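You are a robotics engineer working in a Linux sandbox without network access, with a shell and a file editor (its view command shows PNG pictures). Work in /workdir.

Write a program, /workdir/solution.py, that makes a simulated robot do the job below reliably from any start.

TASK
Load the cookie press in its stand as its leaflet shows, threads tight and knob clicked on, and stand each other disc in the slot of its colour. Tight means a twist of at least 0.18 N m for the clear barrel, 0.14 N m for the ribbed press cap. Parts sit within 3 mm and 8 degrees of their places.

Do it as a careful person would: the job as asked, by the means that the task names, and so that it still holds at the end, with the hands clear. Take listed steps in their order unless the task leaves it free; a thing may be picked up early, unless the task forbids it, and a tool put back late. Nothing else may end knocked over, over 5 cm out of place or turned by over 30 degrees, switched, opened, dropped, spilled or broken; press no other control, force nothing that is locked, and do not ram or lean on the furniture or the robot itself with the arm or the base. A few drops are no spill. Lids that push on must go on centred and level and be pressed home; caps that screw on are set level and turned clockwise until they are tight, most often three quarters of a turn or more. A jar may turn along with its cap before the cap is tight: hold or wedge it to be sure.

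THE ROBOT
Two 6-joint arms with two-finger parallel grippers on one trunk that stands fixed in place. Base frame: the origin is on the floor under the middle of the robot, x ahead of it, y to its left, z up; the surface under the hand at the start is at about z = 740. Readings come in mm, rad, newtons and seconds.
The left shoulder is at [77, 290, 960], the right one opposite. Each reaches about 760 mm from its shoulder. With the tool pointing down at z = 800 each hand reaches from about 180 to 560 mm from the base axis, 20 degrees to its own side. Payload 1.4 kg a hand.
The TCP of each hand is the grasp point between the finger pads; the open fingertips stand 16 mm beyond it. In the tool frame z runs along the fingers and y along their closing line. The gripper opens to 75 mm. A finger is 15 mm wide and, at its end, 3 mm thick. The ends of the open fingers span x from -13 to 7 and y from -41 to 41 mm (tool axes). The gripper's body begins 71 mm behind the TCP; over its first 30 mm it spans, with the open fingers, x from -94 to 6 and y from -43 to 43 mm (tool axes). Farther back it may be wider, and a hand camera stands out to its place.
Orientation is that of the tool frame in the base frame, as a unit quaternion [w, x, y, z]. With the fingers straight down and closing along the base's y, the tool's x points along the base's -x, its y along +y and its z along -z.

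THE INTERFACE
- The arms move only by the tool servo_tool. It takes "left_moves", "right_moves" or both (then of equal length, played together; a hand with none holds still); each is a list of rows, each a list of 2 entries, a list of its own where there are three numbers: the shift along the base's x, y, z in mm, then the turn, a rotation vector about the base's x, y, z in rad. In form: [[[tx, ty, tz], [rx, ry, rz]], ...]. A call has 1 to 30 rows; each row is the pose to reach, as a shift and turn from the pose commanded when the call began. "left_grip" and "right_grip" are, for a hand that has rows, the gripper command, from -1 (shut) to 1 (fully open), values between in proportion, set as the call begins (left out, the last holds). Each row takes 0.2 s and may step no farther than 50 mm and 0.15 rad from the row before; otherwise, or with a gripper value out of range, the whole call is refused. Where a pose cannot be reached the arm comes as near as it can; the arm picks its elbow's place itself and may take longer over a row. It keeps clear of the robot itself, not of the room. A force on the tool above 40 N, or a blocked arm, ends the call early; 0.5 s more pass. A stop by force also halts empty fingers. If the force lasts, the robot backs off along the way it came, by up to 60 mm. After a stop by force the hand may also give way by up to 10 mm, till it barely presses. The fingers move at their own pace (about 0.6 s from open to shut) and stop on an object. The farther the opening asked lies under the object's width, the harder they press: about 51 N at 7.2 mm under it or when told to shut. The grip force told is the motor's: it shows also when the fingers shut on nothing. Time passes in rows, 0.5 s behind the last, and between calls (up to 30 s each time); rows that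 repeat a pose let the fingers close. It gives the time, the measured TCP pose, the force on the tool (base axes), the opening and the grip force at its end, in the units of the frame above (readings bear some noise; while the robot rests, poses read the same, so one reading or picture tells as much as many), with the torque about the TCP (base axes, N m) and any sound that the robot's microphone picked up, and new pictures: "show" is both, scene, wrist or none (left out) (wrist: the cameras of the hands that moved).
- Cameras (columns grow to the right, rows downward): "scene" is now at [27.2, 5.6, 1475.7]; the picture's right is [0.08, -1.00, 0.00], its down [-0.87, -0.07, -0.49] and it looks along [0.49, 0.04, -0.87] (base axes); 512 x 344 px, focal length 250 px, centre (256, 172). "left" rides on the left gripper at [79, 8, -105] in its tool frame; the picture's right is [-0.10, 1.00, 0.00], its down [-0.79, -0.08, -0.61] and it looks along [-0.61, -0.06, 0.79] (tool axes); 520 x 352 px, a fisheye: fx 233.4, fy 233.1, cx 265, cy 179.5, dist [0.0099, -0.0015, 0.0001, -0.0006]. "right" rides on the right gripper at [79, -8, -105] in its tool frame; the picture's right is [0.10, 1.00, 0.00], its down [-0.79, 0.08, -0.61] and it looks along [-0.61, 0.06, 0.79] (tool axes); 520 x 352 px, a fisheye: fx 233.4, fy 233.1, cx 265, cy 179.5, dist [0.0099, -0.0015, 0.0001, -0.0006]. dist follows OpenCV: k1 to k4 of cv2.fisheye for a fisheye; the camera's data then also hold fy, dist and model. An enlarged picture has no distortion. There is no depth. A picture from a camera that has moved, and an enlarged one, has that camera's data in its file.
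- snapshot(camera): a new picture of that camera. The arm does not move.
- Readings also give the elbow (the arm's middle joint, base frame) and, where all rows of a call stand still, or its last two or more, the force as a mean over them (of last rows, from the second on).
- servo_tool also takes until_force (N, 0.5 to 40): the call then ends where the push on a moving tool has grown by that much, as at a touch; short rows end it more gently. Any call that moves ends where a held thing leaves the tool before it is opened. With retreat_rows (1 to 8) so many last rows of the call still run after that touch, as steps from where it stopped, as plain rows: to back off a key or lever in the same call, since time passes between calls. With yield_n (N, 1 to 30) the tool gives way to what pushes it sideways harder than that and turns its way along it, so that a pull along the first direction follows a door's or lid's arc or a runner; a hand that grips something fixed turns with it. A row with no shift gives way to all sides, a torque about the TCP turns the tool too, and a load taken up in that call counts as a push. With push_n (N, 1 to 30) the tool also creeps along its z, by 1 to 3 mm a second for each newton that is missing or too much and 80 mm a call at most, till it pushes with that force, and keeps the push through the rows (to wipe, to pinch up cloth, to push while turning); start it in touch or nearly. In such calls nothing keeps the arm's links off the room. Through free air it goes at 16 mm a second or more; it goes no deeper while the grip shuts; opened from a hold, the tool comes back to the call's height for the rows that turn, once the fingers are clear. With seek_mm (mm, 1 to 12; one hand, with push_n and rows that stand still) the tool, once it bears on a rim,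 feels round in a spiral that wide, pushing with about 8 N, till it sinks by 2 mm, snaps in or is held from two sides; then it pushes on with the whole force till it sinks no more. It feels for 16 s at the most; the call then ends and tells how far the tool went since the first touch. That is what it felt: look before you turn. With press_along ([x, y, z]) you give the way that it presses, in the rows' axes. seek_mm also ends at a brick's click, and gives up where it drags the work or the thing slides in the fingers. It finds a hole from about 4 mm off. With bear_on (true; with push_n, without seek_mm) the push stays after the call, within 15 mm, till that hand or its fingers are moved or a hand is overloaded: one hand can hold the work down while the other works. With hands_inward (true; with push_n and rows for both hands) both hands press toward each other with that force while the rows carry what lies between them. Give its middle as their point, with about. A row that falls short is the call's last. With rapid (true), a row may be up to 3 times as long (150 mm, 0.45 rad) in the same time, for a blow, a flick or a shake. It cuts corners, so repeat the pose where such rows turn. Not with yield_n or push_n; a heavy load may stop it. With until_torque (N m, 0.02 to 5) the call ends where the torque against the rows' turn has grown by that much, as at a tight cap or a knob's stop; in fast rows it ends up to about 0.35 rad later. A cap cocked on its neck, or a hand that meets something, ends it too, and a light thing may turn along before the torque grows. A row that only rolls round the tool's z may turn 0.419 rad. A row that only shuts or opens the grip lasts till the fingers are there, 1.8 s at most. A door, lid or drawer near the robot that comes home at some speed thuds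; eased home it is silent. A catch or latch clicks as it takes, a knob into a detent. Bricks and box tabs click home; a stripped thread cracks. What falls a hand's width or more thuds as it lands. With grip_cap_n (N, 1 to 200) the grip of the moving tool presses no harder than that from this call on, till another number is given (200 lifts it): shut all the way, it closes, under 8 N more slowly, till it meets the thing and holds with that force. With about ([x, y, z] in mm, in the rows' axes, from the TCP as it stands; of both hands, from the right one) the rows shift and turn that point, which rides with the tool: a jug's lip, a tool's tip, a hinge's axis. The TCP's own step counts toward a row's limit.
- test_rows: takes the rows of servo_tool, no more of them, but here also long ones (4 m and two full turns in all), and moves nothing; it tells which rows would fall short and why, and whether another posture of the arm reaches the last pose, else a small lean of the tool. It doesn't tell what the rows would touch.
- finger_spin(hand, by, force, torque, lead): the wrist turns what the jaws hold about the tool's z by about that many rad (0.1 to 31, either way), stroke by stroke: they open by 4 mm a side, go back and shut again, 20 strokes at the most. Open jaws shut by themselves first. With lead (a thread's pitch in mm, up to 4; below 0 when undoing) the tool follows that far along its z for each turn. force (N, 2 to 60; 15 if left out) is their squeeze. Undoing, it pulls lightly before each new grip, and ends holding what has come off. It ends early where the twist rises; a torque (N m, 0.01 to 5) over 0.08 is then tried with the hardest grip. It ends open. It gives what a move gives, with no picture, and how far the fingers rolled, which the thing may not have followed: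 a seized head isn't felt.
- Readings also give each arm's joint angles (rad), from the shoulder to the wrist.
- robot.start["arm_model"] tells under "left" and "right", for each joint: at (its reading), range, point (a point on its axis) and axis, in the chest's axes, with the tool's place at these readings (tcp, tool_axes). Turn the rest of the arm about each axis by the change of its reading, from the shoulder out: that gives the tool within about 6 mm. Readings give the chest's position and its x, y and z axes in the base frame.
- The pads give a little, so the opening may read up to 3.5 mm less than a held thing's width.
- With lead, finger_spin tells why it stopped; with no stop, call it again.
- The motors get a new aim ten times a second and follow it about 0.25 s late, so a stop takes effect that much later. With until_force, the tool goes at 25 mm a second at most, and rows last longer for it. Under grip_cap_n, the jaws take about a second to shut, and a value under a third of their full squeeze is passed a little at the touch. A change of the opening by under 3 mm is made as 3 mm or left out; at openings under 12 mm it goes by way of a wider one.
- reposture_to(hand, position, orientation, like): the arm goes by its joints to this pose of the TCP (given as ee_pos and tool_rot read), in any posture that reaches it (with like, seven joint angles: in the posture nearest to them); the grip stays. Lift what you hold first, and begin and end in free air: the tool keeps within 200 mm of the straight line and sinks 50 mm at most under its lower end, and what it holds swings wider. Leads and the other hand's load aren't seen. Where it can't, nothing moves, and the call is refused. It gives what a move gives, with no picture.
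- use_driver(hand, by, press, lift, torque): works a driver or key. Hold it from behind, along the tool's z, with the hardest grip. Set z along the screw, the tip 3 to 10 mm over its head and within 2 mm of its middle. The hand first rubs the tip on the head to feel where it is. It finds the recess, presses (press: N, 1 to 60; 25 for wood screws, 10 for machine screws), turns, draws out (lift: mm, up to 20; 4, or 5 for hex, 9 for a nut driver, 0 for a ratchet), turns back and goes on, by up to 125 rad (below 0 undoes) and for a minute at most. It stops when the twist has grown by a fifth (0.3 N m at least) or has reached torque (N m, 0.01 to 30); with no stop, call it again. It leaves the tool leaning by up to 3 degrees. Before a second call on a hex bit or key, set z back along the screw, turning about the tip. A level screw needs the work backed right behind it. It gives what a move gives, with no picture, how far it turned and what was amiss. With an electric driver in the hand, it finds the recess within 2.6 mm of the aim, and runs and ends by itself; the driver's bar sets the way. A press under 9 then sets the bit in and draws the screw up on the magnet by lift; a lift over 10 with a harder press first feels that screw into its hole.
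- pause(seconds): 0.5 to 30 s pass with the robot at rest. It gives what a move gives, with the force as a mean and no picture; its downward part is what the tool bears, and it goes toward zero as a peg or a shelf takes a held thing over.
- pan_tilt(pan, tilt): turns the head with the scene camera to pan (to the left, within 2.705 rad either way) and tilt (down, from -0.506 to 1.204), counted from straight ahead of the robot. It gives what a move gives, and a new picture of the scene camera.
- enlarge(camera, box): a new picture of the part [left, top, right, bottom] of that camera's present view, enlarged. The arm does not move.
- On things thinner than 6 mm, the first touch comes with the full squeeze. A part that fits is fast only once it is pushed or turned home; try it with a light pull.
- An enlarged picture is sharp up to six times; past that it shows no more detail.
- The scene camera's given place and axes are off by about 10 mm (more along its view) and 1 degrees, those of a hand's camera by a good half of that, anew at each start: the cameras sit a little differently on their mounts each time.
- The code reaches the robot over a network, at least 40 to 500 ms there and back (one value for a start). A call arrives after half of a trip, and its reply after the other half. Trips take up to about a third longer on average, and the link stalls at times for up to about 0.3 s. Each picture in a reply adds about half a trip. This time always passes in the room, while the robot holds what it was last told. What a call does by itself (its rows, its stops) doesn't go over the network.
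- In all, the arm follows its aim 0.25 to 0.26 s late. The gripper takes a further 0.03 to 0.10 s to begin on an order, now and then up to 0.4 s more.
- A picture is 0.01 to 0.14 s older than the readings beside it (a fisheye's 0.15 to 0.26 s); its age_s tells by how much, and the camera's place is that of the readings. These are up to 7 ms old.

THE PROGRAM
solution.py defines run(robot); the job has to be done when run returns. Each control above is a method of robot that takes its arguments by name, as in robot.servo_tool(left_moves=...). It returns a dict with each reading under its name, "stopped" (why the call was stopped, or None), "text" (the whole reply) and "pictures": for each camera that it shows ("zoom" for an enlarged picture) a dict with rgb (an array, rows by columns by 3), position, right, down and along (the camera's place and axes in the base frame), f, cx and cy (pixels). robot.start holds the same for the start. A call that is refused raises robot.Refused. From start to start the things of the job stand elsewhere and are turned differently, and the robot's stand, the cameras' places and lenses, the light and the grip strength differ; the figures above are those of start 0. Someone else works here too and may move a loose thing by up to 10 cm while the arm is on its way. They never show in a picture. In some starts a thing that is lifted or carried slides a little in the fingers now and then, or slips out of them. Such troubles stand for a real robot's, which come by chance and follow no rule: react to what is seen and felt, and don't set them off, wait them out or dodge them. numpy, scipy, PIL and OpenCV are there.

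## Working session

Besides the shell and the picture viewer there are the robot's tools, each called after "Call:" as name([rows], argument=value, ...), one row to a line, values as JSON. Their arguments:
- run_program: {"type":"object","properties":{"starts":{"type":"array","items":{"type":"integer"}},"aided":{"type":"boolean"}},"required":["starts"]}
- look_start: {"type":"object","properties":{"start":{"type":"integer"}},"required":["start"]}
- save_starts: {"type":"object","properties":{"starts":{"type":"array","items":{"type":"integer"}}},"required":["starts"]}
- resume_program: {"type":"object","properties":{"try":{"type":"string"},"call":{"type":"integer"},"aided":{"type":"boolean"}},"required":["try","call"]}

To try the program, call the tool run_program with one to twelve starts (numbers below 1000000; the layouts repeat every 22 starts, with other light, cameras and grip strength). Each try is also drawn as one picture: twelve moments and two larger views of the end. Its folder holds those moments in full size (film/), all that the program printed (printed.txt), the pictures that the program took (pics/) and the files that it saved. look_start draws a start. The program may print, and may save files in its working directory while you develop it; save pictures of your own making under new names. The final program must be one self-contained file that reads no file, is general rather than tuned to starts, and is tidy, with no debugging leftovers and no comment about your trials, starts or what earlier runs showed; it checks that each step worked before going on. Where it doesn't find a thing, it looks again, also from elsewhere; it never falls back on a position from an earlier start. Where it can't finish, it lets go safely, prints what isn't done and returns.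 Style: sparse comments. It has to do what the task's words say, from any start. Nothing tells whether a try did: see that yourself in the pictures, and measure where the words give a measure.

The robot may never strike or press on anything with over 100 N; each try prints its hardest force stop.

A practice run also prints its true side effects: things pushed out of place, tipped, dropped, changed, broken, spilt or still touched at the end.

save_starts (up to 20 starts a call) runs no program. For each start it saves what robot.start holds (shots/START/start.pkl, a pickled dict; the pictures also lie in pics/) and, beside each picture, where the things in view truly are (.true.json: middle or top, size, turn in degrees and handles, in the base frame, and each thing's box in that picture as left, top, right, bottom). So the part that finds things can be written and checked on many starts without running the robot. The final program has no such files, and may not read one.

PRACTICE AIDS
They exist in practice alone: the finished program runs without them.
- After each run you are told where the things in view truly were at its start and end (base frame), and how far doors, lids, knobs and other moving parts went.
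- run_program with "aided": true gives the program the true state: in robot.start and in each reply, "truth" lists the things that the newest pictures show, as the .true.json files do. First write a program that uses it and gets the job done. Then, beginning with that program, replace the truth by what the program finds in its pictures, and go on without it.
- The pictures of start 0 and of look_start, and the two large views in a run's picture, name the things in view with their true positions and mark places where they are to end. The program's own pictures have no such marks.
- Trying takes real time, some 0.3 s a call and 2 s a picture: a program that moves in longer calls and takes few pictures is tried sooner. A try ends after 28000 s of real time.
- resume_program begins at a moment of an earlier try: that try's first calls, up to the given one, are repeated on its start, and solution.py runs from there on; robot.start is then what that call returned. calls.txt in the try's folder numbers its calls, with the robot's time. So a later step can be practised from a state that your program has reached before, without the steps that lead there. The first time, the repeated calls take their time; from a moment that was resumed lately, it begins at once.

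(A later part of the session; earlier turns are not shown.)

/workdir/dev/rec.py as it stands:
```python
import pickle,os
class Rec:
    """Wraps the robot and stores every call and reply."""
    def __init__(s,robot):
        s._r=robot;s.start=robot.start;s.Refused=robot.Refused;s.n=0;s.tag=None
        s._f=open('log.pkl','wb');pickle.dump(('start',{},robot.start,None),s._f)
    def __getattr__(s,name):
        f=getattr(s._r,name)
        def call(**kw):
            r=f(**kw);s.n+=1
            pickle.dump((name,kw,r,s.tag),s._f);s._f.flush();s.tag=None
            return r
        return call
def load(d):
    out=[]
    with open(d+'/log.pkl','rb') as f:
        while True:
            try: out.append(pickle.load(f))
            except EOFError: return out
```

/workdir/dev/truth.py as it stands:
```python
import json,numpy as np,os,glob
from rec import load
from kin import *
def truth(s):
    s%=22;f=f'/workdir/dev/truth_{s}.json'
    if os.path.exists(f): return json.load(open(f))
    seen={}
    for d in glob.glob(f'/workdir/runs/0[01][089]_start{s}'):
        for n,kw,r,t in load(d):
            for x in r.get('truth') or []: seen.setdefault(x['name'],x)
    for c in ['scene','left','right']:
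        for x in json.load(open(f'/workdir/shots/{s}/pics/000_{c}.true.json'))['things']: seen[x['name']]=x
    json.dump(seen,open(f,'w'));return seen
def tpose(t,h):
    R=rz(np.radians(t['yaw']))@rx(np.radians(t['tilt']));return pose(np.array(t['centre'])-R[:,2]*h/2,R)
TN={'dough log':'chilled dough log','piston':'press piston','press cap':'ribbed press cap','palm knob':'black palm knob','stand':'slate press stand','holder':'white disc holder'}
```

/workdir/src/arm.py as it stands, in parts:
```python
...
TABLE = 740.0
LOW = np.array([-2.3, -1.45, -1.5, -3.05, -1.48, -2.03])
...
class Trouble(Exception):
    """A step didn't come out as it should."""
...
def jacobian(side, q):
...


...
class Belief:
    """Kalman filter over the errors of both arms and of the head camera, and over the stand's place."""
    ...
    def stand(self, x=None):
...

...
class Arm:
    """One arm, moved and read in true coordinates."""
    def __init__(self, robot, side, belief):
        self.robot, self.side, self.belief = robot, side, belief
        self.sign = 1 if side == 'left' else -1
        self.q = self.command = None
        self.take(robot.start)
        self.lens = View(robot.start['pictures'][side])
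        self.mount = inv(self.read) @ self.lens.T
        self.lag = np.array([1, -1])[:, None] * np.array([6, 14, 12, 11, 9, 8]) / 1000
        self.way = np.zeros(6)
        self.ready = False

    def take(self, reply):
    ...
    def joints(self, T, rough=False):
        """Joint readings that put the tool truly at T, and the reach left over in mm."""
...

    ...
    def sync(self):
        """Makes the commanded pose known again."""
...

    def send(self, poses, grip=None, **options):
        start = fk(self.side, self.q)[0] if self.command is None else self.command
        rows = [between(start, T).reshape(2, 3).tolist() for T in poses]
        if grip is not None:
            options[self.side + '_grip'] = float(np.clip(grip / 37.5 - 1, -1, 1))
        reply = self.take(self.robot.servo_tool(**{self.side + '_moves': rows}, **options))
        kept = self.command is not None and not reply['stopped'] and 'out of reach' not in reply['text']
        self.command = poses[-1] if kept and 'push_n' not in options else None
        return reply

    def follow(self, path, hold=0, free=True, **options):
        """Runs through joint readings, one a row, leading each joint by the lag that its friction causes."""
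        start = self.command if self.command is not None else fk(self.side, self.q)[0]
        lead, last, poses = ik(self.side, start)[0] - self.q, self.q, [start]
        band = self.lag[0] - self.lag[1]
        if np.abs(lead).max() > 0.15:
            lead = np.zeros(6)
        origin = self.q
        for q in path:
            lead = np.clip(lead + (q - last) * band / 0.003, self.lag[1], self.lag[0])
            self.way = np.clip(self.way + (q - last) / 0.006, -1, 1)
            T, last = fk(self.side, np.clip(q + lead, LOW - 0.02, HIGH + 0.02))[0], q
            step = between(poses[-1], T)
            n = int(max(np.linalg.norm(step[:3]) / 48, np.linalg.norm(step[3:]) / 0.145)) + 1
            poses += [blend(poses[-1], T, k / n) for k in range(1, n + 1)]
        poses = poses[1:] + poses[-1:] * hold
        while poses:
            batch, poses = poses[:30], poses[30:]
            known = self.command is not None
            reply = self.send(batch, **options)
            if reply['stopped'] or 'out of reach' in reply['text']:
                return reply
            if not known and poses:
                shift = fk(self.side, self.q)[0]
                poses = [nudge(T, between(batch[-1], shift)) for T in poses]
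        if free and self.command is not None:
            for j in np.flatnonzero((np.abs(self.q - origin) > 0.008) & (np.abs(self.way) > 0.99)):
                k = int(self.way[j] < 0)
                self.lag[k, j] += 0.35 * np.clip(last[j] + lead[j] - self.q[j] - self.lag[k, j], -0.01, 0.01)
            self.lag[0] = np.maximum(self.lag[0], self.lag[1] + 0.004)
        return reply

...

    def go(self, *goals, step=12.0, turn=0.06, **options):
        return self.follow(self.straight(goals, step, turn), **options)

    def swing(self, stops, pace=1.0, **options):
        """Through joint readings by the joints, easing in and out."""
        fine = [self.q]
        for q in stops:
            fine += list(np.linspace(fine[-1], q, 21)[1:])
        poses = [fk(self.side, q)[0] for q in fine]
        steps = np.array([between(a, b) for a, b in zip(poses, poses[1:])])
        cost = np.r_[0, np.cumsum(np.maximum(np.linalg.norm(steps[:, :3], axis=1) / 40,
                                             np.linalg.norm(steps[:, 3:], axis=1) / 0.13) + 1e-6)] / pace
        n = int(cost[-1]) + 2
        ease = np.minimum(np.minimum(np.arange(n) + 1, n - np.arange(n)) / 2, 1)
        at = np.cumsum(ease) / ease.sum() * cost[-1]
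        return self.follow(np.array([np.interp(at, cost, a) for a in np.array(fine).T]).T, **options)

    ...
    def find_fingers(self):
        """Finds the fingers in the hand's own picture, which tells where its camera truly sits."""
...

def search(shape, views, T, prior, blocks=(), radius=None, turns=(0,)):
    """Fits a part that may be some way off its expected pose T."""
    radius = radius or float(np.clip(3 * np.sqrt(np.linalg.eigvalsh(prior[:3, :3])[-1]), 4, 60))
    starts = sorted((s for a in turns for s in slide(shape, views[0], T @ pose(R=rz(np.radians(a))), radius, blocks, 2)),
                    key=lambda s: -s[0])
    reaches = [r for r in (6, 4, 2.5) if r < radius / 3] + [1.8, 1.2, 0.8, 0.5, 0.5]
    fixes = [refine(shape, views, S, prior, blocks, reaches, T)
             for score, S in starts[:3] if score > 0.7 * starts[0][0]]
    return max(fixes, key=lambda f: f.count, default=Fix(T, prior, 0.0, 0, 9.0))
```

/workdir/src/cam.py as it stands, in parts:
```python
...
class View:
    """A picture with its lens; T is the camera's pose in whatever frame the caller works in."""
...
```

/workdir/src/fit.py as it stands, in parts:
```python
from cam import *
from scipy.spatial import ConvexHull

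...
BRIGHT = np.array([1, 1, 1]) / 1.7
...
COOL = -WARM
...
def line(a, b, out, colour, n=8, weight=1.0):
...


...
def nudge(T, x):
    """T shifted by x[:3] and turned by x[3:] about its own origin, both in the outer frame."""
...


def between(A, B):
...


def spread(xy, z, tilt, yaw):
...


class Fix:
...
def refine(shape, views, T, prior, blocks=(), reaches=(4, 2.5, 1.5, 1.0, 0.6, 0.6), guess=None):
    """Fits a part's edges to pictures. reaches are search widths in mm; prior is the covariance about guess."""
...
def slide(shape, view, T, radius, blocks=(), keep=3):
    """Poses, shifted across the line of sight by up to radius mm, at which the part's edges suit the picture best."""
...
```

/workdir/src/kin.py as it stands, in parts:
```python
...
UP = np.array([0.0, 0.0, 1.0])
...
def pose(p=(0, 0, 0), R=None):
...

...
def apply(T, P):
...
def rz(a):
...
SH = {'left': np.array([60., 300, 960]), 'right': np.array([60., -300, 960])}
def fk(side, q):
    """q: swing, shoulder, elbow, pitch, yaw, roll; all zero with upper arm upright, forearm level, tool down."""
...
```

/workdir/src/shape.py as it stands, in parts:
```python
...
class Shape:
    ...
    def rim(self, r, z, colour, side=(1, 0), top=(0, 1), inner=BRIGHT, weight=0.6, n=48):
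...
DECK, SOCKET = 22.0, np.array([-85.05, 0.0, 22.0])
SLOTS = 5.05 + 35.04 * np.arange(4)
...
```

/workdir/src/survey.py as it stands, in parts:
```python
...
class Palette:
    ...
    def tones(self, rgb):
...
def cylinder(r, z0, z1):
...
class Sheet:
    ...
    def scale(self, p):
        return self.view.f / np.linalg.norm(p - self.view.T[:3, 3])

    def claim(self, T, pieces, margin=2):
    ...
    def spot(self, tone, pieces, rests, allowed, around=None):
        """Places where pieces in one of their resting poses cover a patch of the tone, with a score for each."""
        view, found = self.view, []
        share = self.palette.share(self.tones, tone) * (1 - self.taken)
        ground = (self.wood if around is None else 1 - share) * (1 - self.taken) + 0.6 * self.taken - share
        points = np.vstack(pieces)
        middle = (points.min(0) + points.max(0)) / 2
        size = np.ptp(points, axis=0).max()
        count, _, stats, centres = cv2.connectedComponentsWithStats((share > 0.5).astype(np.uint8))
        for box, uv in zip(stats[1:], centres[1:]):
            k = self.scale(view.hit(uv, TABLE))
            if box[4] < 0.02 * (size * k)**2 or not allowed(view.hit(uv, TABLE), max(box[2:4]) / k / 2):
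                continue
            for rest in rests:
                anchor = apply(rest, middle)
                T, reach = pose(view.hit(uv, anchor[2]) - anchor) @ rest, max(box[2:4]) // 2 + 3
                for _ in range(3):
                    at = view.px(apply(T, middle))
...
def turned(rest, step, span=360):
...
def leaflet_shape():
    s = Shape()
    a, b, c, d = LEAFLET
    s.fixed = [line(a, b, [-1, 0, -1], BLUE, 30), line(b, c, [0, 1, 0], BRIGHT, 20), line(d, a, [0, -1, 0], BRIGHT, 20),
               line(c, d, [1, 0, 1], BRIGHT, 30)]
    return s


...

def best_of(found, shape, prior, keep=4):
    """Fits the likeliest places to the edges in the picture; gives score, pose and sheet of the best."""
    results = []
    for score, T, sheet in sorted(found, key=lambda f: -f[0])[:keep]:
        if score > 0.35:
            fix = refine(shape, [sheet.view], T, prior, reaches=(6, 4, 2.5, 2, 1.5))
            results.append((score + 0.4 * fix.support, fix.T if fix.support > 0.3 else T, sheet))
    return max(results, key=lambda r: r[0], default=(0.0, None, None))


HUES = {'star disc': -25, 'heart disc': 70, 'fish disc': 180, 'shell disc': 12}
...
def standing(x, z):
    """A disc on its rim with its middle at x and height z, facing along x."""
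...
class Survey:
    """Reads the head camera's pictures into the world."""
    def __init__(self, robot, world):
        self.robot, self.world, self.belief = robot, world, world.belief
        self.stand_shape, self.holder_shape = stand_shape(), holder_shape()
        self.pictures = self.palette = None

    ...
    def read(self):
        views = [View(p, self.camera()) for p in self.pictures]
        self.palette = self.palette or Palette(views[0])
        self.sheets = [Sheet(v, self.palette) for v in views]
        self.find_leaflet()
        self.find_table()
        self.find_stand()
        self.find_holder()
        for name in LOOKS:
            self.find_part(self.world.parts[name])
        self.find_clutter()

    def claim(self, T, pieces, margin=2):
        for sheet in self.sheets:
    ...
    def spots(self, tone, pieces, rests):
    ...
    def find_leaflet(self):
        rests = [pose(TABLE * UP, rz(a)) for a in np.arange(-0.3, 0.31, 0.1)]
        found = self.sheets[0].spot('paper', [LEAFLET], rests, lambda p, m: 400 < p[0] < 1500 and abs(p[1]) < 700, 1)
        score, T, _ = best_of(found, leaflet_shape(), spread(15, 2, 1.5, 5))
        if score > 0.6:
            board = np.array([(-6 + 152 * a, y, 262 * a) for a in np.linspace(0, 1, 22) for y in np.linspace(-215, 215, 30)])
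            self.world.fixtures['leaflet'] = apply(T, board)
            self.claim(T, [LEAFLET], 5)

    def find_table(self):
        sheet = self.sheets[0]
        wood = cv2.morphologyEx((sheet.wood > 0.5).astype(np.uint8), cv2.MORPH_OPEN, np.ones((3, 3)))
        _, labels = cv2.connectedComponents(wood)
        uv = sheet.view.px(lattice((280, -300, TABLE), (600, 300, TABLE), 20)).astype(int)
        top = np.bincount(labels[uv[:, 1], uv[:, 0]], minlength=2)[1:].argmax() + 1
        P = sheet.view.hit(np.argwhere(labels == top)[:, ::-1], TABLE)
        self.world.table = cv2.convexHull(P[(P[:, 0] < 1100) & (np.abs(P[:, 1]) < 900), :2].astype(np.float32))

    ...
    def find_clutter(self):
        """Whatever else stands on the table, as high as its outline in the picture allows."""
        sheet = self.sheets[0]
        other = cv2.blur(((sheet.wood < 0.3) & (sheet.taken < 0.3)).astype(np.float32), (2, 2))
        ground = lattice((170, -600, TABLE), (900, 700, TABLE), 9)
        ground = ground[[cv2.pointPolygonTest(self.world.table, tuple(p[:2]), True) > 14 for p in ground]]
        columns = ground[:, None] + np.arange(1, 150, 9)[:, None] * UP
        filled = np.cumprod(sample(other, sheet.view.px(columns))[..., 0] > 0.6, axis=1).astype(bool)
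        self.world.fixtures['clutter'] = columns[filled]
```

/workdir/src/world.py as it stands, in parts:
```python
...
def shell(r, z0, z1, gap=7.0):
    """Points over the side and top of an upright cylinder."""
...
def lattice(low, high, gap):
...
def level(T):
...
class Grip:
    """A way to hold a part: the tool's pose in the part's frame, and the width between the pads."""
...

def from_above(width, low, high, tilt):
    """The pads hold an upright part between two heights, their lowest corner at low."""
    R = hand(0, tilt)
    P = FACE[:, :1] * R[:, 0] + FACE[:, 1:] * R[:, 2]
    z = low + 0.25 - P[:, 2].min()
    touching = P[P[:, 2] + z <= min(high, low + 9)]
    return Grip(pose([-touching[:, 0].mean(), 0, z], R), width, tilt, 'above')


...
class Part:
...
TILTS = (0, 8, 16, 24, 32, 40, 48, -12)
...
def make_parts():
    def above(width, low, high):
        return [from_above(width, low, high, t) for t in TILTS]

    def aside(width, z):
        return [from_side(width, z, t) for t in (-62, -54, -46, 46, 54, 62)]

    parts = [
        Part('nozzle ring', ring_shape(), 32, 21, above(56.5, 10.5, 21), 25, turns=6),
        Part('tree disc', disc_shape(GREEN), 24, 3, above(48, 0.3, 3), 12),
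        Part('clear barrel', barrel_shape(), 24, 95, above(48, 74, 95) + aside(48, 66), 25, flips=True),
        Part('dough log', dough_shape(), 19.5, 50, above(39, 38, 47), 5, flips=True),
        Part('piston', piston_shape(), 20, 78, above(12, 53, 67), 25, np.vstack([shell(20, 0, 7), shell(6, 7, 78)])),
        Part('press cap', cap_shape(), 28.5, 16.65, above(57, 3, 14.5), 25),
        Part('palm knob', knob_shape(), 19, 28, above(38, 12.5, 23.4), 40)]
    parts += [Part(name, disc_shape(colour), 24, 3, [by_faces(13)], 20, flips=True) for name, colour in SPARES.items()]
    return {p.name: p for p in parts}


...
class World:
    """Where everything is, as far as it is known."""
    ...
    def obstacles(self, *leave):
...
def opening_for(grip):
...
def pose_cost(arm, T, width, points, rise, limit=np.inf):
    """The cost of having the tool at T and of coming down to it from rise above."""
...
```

View /tmp/a.png

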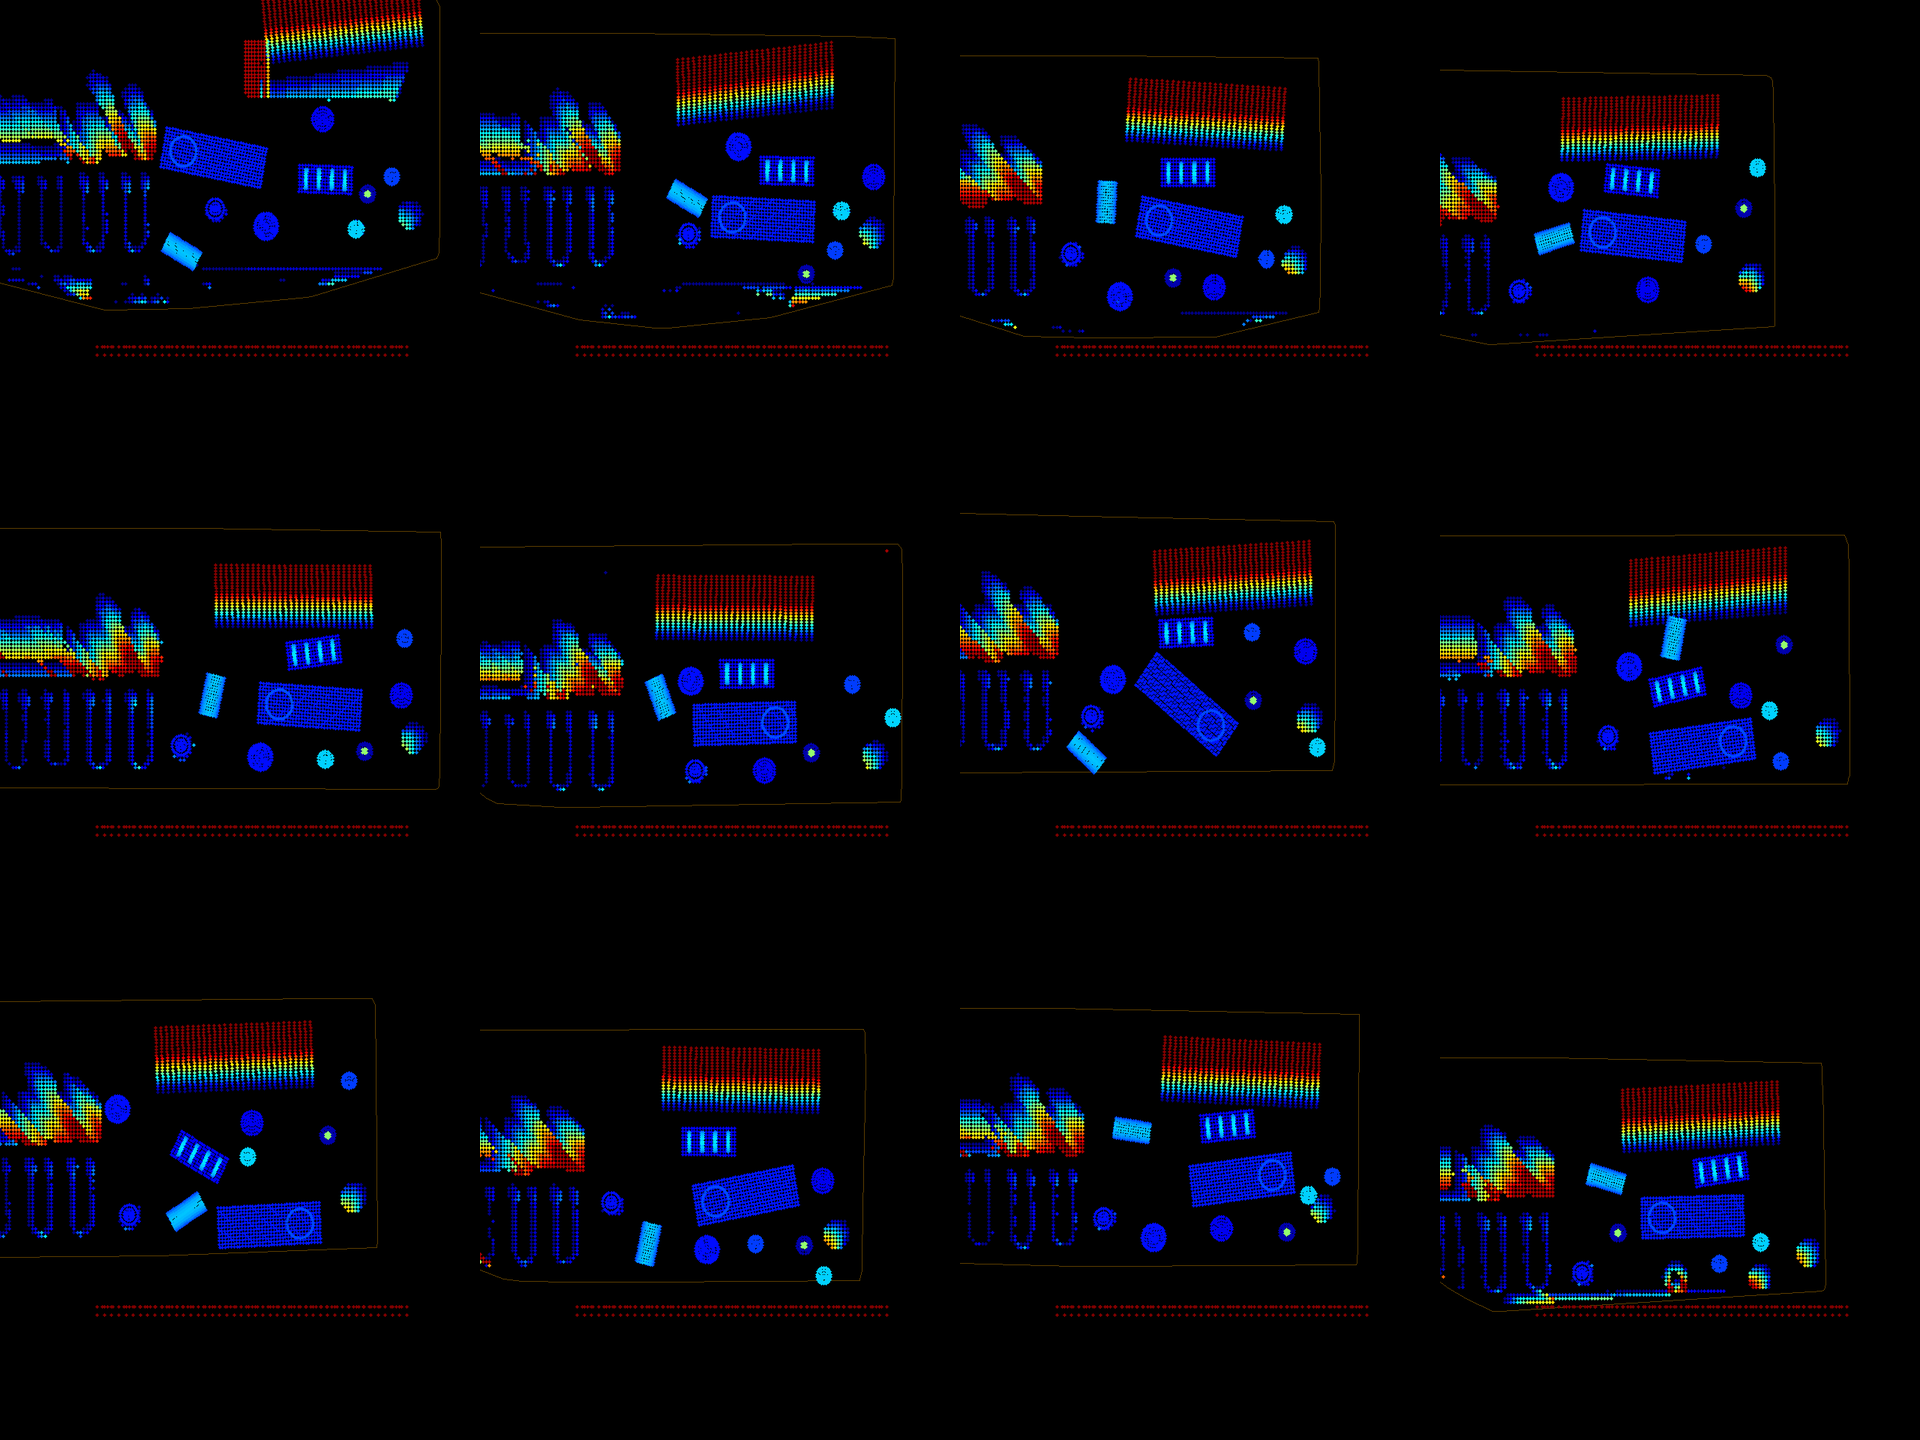

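```bash
cd /workdir; python3 - <<'E'
s=open('src/survey.py').read()
s=s.replace("""        count, _, stats, centres = cv2.connectedComponentsWithStats((share > 0.5).astype(np.uint8))
""","""        gap = np.ones((1 + 2 * int(size * self.scale([450, 0, TABLE]) / 45),) * 2)
        patches = cv2.morphologyEx((share > 0.5).astype(np.uint8), cv2.MORPH_CLOSE, gap)
        _, _, stats, centres = cv2.connectedComponentsWithStats(patches)
""")
s=s.replace("def best_of(found, shape, prior, keep=4):","def best_of(found, shape, prior, keep=4, reaches=(6, 4, 2.5, 2, 1.5)):").replace("T, prior, reaches=(6, 4, 2.5, 2, 1.5))\n            results","T, prior, reaches=reaches)\n            results")
s=s.replace("best_of(found, leaflet_shape(), spread(15, 2, 1.5, 5))","best_of(found, leaflet_shape(), spread(25, 2, 1.5, 8), reaches=(30, 20, 14, 9, 6))")
s=s.replace("""        wood = cv2.morphologyEx((sheet.wood > 0.5).astype(np.uint8), cv2.MORPH_OPEN, np.ones((3, 3)))
""","""        wood = (sheet.wood > 0.5) & (sheet.tones[..., 2] > -0.28)
        wood = cv2.morphologyEx(wood.astype(np.uint8), cv2.MORPH_OPEN, np.ones((3, 3)))
""")
s=s.replace("""        self.find_clutter()

""","""        self.find_clutter()

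""")
s=s.replace("""        sheet = self.sheets[0]
        other =""","""        low = []
        disc = self.world.parts['tree disc']
        if disc.T is not None and abs(disc.T[2, 3] - TABLE - 18) < 3 and not disc.home:
            self.rest = level(disc.T)
        if self.rest is not None:
            self.claim(self.rest, [cylinder(30, 0, 18)], 4)
            low.append(apply(self.rest, np.vstack([shell(30, 0, 3), shell(12, 3, 15)])))
        coaster = [cylinder(34, 0, 4)]
        for score, T, _ in self.spots('white', coaster, turned(pose(), 360)):
            if score > 0.65:
                self.claim(T, coaster, 4)
                low.append(apply(T, shell(34, 0, 4)))
        sheet = self.sheets[0]
        other =""")
s=s.replace("= columns[filled]","= np.vstack([columns[filled]] + low)")
s=s.replace("self.pictures = self.palette = None","self.pictures = self.palette = self.rest = None")
open('src/survey.py','w').write(s)
E
sed -i 's/\[W.slots\[n\] for n in HUES\],.*for h in S.hues\],end/end/' dev/sv3.py
python3 dev/sv3.py $(for s in 1 2 3 4 6 8 9 12 14 17 20 21; do echo runs/009_start$s; done)
```

```text
1 [-0.4  5.   0. ] 3.0s
2 [11.9 -3.9 -0. ] 2.6s
3 [-8.7  5.1 -0. ] 2.1s
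4 [-0.2 22.8 -0. ] 1.6s
6 [  2.7 -10.4   0. ] 2.0s
8 [ 7.6 -7.4  0. ] 2.8s
9 [-0.7 14.3 -0. ] 1.7s
12 [12.2 10.2 -0. ] 2.0s
14 [-1.8  5.9 -0. ] 1.9s
17 [15.1 -4.3 -0. ] 1.8s
20 [ 9.4 -5.2 -0. ] 2.2s
21 [11.1 12.7 -0. ] nozzle ring NONE press cap NONE 2.5s
```

View /tmp/a.png

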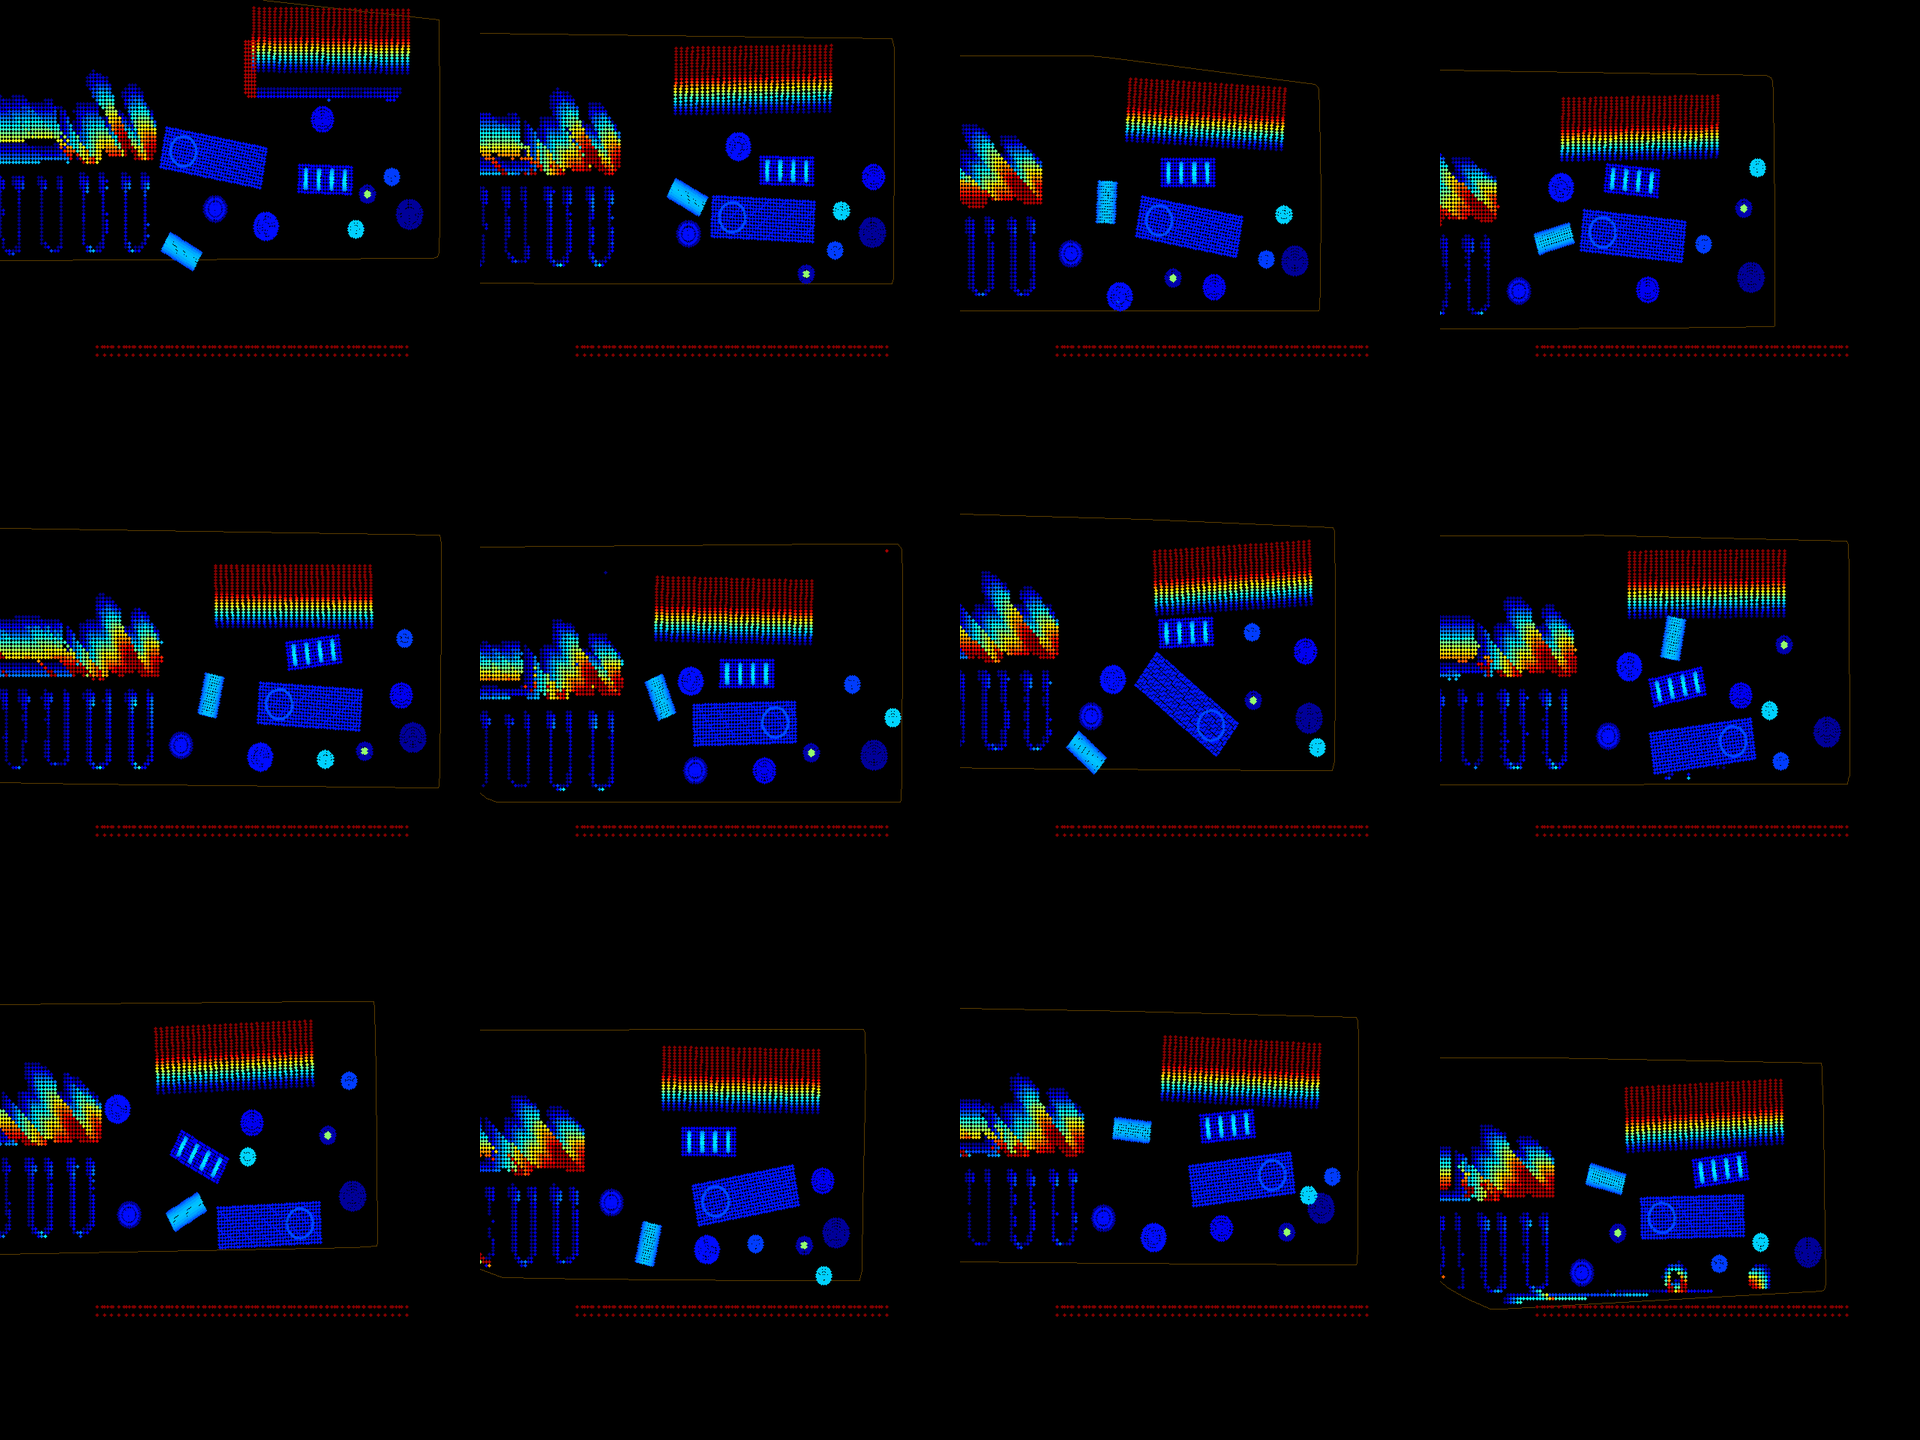

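```bash
cd /workdir; python3 - <<'E'
s=open('src/survey.py').read()
a=s.index("    s.fixed = [line(a, b, [-1, 0, -1]");b=s.index("    return s",a)
s=s[:a]+"""    s.fixed = [line(a, b, [-1, 0, -1], COOL, 40), line(c, d, [1, 0, 1], BRIGHT, 10, 0.2)]
    for foot, top, k in ((a, d, -1), (b, c, 1)):
        knee = 0.7 * foot + 0.3 * top
        s.fixed += [line(foot, knee, [0, k, 0], COOL, 12), line(knee, top, [0, k, 0], BRIGHT, 8, 0.3)]
"""+s[b:]
s=s.replace("reaches=(30, 20, 14, 9, 6))","reaches=(60, 40, 25, 14, 9, 6))").replace("lattice((170, -600, TABLE)","lattice((210, -600, TABLE)")
open('src/survey.py','w').write(s)

s=open('src/arm.py').read()
a=s.index("def search(")
s=s[:a]+'''def search(shape, view, T, prior, blocks=(), radius=None, others=()):
    """Fits a part that may be some way off its expected pose T, or off one of the others."""
    radius = radius or float(np.clip(3 * np.sqrt(np.linalg.eigvalsh(prior[:3, :3])[-1]), 4, 60))
    starts = sorted((s for S in (T, *others) for s in slide(shape, view, S, radius, blocks, 2)), key=lambda s: -s[0])
    reaches = [r for r in (6, 4, 2.5) if r < radius / 3] + [1.8, 1.2, 0.8, 0.5, 0.5]
    fixes = [refine(shape, [view], S, prior, blocks, reaches, T) for score, S in starts[:3] if score > 0.7 * starts[0][0]]
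    return max(fixes, key=lambda f: f.count, default=Fix(T, prior, 0.0, 0, 9.0))


def swivelled(T, about, degrees):
    return [pose(about, rz(np.radians(a))) @ pose(-about) @ T for a in degrees]
'''
s=s.replace("        self.ready = False\n","        self.load = None\n        self.parked = False\n")
s=s.replace('''        start = fk(self.side, self.q)[0] if self.command is None else self.command
        rows = [between(start, T).reshape(2, 3).tolist() for T in poses]''','''        start = self.aim()
        rows = [between(start, T).reshape(2, 3).tolist() for T in poses]''')
s=s.replace('''        kept = self.command is not None and not reply['stopped'] and 'out of reach' not in reply['text']
''','''        kept = not reply['stopped'] and 'out of reach' not in reply['text']
''')
s=s.replace('''    def send(self''','''    def aim(self):
        if self.command is None:
            self.sync()
        return self.command

    def send(self''')
s=s.replace("        start = self.command if self.command is not None else fk(self.side, self.q)[0]\n        lead,","        start = self.aim()\n        lead,")
s=s.replace('''            known = self.command is not None
            reply = self.send(batch, **options)
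            if reply['stopped'] or 'out of reach' in reply['text']:
                return reply
            if not known and poses:
                shift = fk(self.side, self.q)[0]
                poses = [nudge(T, between(batch[-1], shift)) for T in poses]
        if free and self.command is not None:''','''            reply = self.send(batch, **options)
            if self.command is None:
                return reply
        if free:''')
s=s.replace('''        start = fk(self.side, self.q)[0] if self.command is None else self.command
        return self.send([start] * rows, grip=width, **options)
''','''        return self.send([self.aim()] * rows, grip=width, **options)
''')
s=s.replace("    def follow(self, path, hold=0, free=True, **options):","    def follow(self, path, hold=0, free=True, press=0.0, **options):")
s=s.replace('''        origin = self.q
        for q in path:
''','''        origin = self.q
        for i, q in enumerate(path):
            push = jacobian(self.side, q)[2] * -1e-3 * np.broadcast_to(press, len(path))[i] / STIFFNESS
''')
s=s.replace("np.clip(q + lead, LOW","np.clip(q + lead + push, LOW")
s=s.replace("PLAY = ","STIFFNESS = np.array([80.0, 80, 80, 40, 10, 10])\nPLAY = ",1)
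s=s.replace("        if free:\n","        if free and not np.any(press):\n")
s=s.replace('''    def go(self, *goals, step=12.0, turn=0.06, **options):
''','''    def go(self, *goals, step=12.0, turn=0.06, **options):
        self.aim()
''')
s=s.replace('''        fine = [self.q]
''','''        self.aim()
        fine = [self.q]
''')
open('src/arm.py','w').write(s)

s=open('src/world.py').read()
s=s.replace("def from_above(width, low, high, tilt):","def from_above(width, low, high, tilt, yaw=0):")
s=s.replace("return Grip(pose([-touching[:, 0].mean(), 0, z], R), width, tilt, 'above')","return Grip(pose(R=rz(np.radians(yaw))) @ pose([-touching[:, 0].mean(), 0, z], R), width, tilt, 'above')")
s=s.replace("""    def above(width, low, high):
        return [from_above(width, low, high, t) for t in TILTS]""","""    def above(width, low, high, yaw=0):
        return [from_above(width, low, high, t, yaw) for t in TILTS]""").replace("above(56.5, 10.5, 21)","above(56.5, 10.5, 21, 30)")
open('src/world.py','w').write(s)
E
cat > src/plan.py <<'E'
from survey import *

# for each part of the press: the height of its seat above the deck, and how far above that it first meets a rim
STACK = {'nozzle ring': (0.0, 8.0), 'tree disc': (6.5, 14.5), 'clear barrel': (9.5, 11.5), 'dough log': (9.5, 95.0),
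         'piston': (59.5, 45.0), 'press cap': (91.0, 46.5), 'palm knob': (126.5, 11.0)}
# parts that are let go above their seat, as the fingers can't follow them in
SHORT = {'tree disc': 14.6, 'dough log': 58.5}
TWIST = {'clear barrel': 0.18, 'press cap': 0.14}


def seat_of(world, part):
    """A part's place in the stand's frame, and how far above it the part first meets a rim."""
    if part.name in HUES:
        return standing(SLOTS[world.slots[part.name]], 29), 17.0
    height, entry = STACK[part.name]
    return pose(SOCKET + height * UP), entry


def rise_over(part, T, tool):
    """How far to lift the tool so that its fingertips are well above the part at T."""
    return apply(T, part.body)[:, 2].max() + 26 - apply(tool, (0, 0, 15.6))[2]


class Option:
    def __init__(self, cost, arm, grip, like):
        self.cost, self.arm, self.grip, self.like = cost, arm, grip, like


def options_at(arms, part, T, points, grips, rise=None):
    """For each arm and grip, the best way to have the part in hand at T."""
    table = {}
    for arm in arms:
        for grip in grips:
            best = Option(np.inf, arm, grip, None)
            for like in part.likes:
                tool = T @ like @ grip.G
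                cost = pose_cost(arm, tool, opening_for(grip), points, rise or rise_over(part, T, tool), best.cost)
                if cost < best.cost:
                    best = Option(cost, arm, grip, like)
            if best.like is not None:
                best.cost += (min(abs(grip.tilt), 90 - abs(grip.tilt)) / 40)**2
                table[arm, grip] = best
    return table


def stroke_range(arm, part, grip, T, points):
    """The turns in degrees, either way from the part's pose T, that the hand can make with it."""
    ends = []
    for way in (1, -1):
        angle = 0
        while abs(angle) < 100 and pose_cost(arm, pose(5 * UP) @ swivelled(T, T[:3, 3], [angle + 10 * way])[0] @ grip.G,
                                             opening_for(grip), points, 0) < 4.5:
            angle += 10 * way
        ends.append(angle)
    return ends


def seat_options(world, arms, part):
    seat, entry = seat_of(world, part)
    short = SHORT.get(part.name, 0)
    T, points = pose((short + 5) * UP) @ world.belief.stand() @ seat, world.obstacles(part)
    table = options_at(arms, part, T, points, [g for g in part.grips if g.kind != 'side'], entry - short + 13)
    if part.name in TWIST:
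        for o in table.values():
            o.cost += (70 / max(np.ptp(stroke_range(o.arm, part, o.grip, T @ o.like, points)), 10))**2
    return table


def free_spots(world, arms, part):
    """A few open places on the table: one for both arms, and one nearer to each."""
    points = world.obstacles(part)
    grid = np.array([p for p in lattice((260, -420, TABLE), (600, 420, TABLE), 20)
                     if cv2.pointPolygonTest(world.table, tuple(p[:2]), True) > 55])
    room = cKDTree(points[:, :2]).query(grid[:, :2])[0] - part.radius
    crowding = (np.maximum(55 - room, 0) / 18)**2 + 1e3 * (room < 14)
    far = [((np.linalg.norm((grid - SH[a.side])[:, :2], axis=1) - 400) / 90)**2 for a in arms]
    spots = []
    for cost in (np.maximum(*far), np.maximum(*far), *far):
        cost = cost + crowding + sum(1e3 * (np.linalg.norm(grid - s, axis=1) < 70) for s in spots)
        if cost.min() < 1e3:
            spots.append(grid[cost.argmin()])
    return spots


def plan_moves(world, arms, part):
    """The next grasp, and where it takes the part: to its seat (None) or to a stop on the table."""
    def link(a, b):
        return min(((a[k].cost + b[k].cost, a[k], b[k]) for k in a if k in b), key=lambda m: m[0], default=(np.inf,) * 3)

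    points = world.obstacles(part)
    here, there = options_at(arms, part, part.T, points, part.grips), seat_options(world, arms, part)
    best = *link(here, there), None
    if best[0] > 5 and part.name not in HUES:
        for spot in free_spots(world, arms, part):
            stop = options_at(arms, part, pose(spot), points, part.grips)
            first = link(here, stop)
            cost = first[0] + link(stop, there)[0] + 3.5
            if cost < best[0]:
                best = cost, *first[1:], pose(spot)
    if not np.isfinite(best[0]):
        raise Trouble(f'no way to take the {part.name} to its place')
    return best
E
sed -i 's/^from scipy.spatial import ConvexHull/from scipy.spatial import ConvexHull, cKDTree/' src/fit.py
cat > dev/pl0.py <<'E'
import sys;sys.path[:0]=['/workdir/src','/workdir/dev']
from plan import *
from rec import load
from truth import *
import time
np.set_printoptions(precision=0,suppress=True,linewidth=200,sign=' ')
for d in sys.argv[1:]:
    s=int(d.split('start')[-1]);L=load(d);tr=truth(s);t0=time.time()
    W=World(Belief());S=Survey(None,W)
    S.pictures=[[r['pictures']['scene'] for n,kw,r,t in L if n=='pan_tilt'][0]]+[r['pictures']['zoom'] for n,kw,r,t in L if n=='enlarge' and kw['camera']=='scene'][:2]
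    S.read()
    class R: start=L[0][2]
    arms=[Arm(R,k,W.belief) for k in('left','right')];print(s,end=': ')
    for p in W.parts.values():
        for _ in range(3):
            if p.T is None: break
            try: c,a,b,stop=plan_moves(W,arms,p)
            except Trouble: print(p.name,'NO',end=' | ');break
            print(p.name.split()[0 if 'disc' in p.name else -1],f'{a.arm.side[0]}{a.grip.tilt} {a.cost:.1f}+{b.cost:.1f}','' if stop is None else stop[:2,3],end=' | ' if stop is None else '> ')
            if stop is None: break
            p.T=stop
        p.T=W.belief.stand()@seat_of(W,p)[0];p.home=True
    print(f'{time.time()-t0:.1f}s')
E
python3 dev/pl0.py $(for s in 1 2 3 4 6 8 9 12 14 17 20 21; do echo runs/009_start$s; done)
```

```text
1: ring l32 0.7+2.2  | tree l32 0.7+3.4  | barrel l48 1.8+1.5  | log r0 0.0+0.0 [ 440. -100.]> log l40 1.0+3.6  | piston r16 0.2+0.2 [ 440. -100.]> piston l48 1.1+1.5  | press cap NO | knob r24 0.4+0.4 [ 440. -100.]> knob l40 1.0+1.5  | star disc NO | heart disc NO | fish r0 0.0+4.0  | shell r0 0.0+1.0  | 7.3s
2: nozzle ring NO | tree l16 0.2+2.9  | barrel l62 1.7+0.5 [380. -60.]> barrel l24 0.4+0.6  | log r32 0.6+2.5  | piston r32 0.7+1.0  | cap r24 0.4+1.0  | knob r32 0.6+0.6  | star r0 0.0+0.2  | heart r0 0.1+0.1  | fish r0 0.0+0.0  | shell r0 0.1+0.0  | 6.6s
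3: ring l0 0.0+1.2  | tree l0 0.0+2.3  | barrel l-62 0.5+1.3 [ 320.  200.]> barrel l8 0.0+0.2  | log r48 1.1+3.2  | piston l16 0.2+0.4  | cap l16 0.2+0.3  | knob l24 0.6+0.4  | star l0 0.5+0.1  | heart disc NO | fish l0 3.0+0.1  | shell disc NO | 6.5s
4: ring l16 0.2+1.7  | tree l0 0.0+2.3  | barrel l48 2.1+1.3  | log r24 0.7+0.4 [ 300.    0.]> log l0 0.0+1.7  | piston l48 1.1+1.5  | cap l0 0.0+0.1  | knob l16 0.2+0.2  | star l0 0.0+0.1  | heart disc NO | fish l0 0.0+0.0  | shell disc NO | 5.1s
6: ring r8 0.1+1.6  | tree l32 0.7+3.0  | barrel l-62 0.5+1.6 [ 380.   60.]> barrel r16 0.2+0.3  | log r16 0.2+2.1  | piston r16 0.2+0.6  | cap r16 0.2+0.3  | knob r32 0.6+0.6  | star r0 0.0+0.1  | heart disc NO | fish r0 0.0+0.0  | shell r0 0.0+0.0  | 7.0s
8: ring l32 0.7+2.0  | tree r8 0.0+2.5  | barrel l-46 1.5+1.9 [ 280.    0.]> barrel r0 0.0+0.1  | log r8 0.0+1.7  | piston r8 0.0+0.1  | cap r8 0.1+0.2  | knob r8 0.0+0.0  | star disc NO | heart l0 0.1+0.2  | fish disc NO | shell r0 0.1+0.3  | 8.3s
9: ring l8 0.0+1.6  | tree l8 0.0+2.5  | barrel l62 0.6+0.5 [ 420.  220.]> barrel l16 0.2+0.3  | log r16 0.2+1.8  | piston r16 0.2+0.6  | cap r24 0.4+0.5  | knob r40 1.0+1.0  | star l0 0.8+0.0  | heart l0 1.9+0.0  | fish l0 1.9+0.0  | shell l0 3.9+0.0  | 6.1s
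12: ring l16 0.2+2.1  | tree l16 0.2+3.2  | barrel l-62 2.8+1.9 [ 320.  160.]> barrel l24 0.4+0.6  | log r0 0.0+1.7  | piston r24 0.8+0.7  | cap r8 0.0+0.2  | knob r0 0.0+0.0  | star r0 0.1+0.5  | heart l0 0.1+0.2  | fish r0 0.5+0.2  | shell l0 0.2+0.1  | 6.9s
14: ring l48 5.6+3.1  | tree l24 0.4+3.0  | barrel l-62 0.7+1.5 [ 360.  160.]> barrel l24 0.4+1.0  | log r32 0.6+2.4  | piston r24 0.4+0.7  | cap r40 1.4+1.2  | knob r48 2.5+1.1  | star l0 0.0+0.7  | heart l0 0.0+0.2  | fish l0 0.0+0.1  | shell l0 0.0+0.1  | 6.3s
17: ring l0 0.0+1.3  | tree l0 0.0+2.4  | barrel l62 0.5+0.5 [ 440.  200.]> barrel l8 0.0+0.2  | log r24 1.3+2.5  | piston r24 0.5+0.9  | cap r24 0.4+0.5  | knob l16 0.2+0.2  | star disc NO | heart l0 0.1+0.6  | fish disc NO | shell disc NO | 6.8s
20: ring r24 0.4+2.5  | tree l48 1.4+4.2  | barrel l-62 1.9+1.5 [ 320.   80.]> barrel r16 0.2+0.3  | log r-12 0.1+2.1  | piston r16 0.2+0.4  | cap r16 0.2+0.3  | knob r16 0.2+0.2  | star r0 0.1+0.1  | heart r0 0.3+0.1  | fish disc NO | shell r0 3.1+0.2  | 7.0s
21: tree l-12 0.3+2.3  | barrel l62 2.4+0.5 [ 460.  300.]> barrel l0 0.0+0.1  | log r24 0.4+2.6  | piston l8 0.0+0.1  | knob l16 0.3+0.2  | star r0 0.0+0.6  | heart r0 0.1+0.1  | fish r0 0.0+0.1  | shell r0 0.0+0.0  | 8.3s
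```

```bash
cd /workdir; cat > solution.py <<'E'
import sys;sys.path[:0]=['/workdir/src','/workdir/dev']
from plan import *
from rec import Rec
def run(robot):
    robot=Rec(robot);B=Belief()
    a=Arm(robot,'left',B);b=Arm(robot,'right',B);a.find_fingers();b.find_fingers()
    b.swing([np.array([-1.2,-0.25,0.3,-0.12,0,0])])
    robot.pan_tilt(pan=0,tilt=0.9)
    for T in (pose([400,0,1060],rz(-0.9)@ry(-1.45)@DOWN@rz(1.57)),pose([400,0,1060],rz(-0.9)@ry(-1.45)@DOWN@rz(-1.57)),pose([400,0,1060],rz(-0.9)@ry(-1.45)@DOWN)):
        q,sp=a.joints(T);print(q,sp)
        a.swing([q],grip=40);v=View(robot.snapshot(camera='scene')['pictures']['scene'])
        c=v.px(apply(a.tool(),[0,0,-90]));robot.enlarge(camera='scene',box=[float(x) for x in np.r_[c-85,c+85].round()]);print(a.tool().round(2).tolist(),a.mount[:3,3])
E
```

```text
(no output)
```

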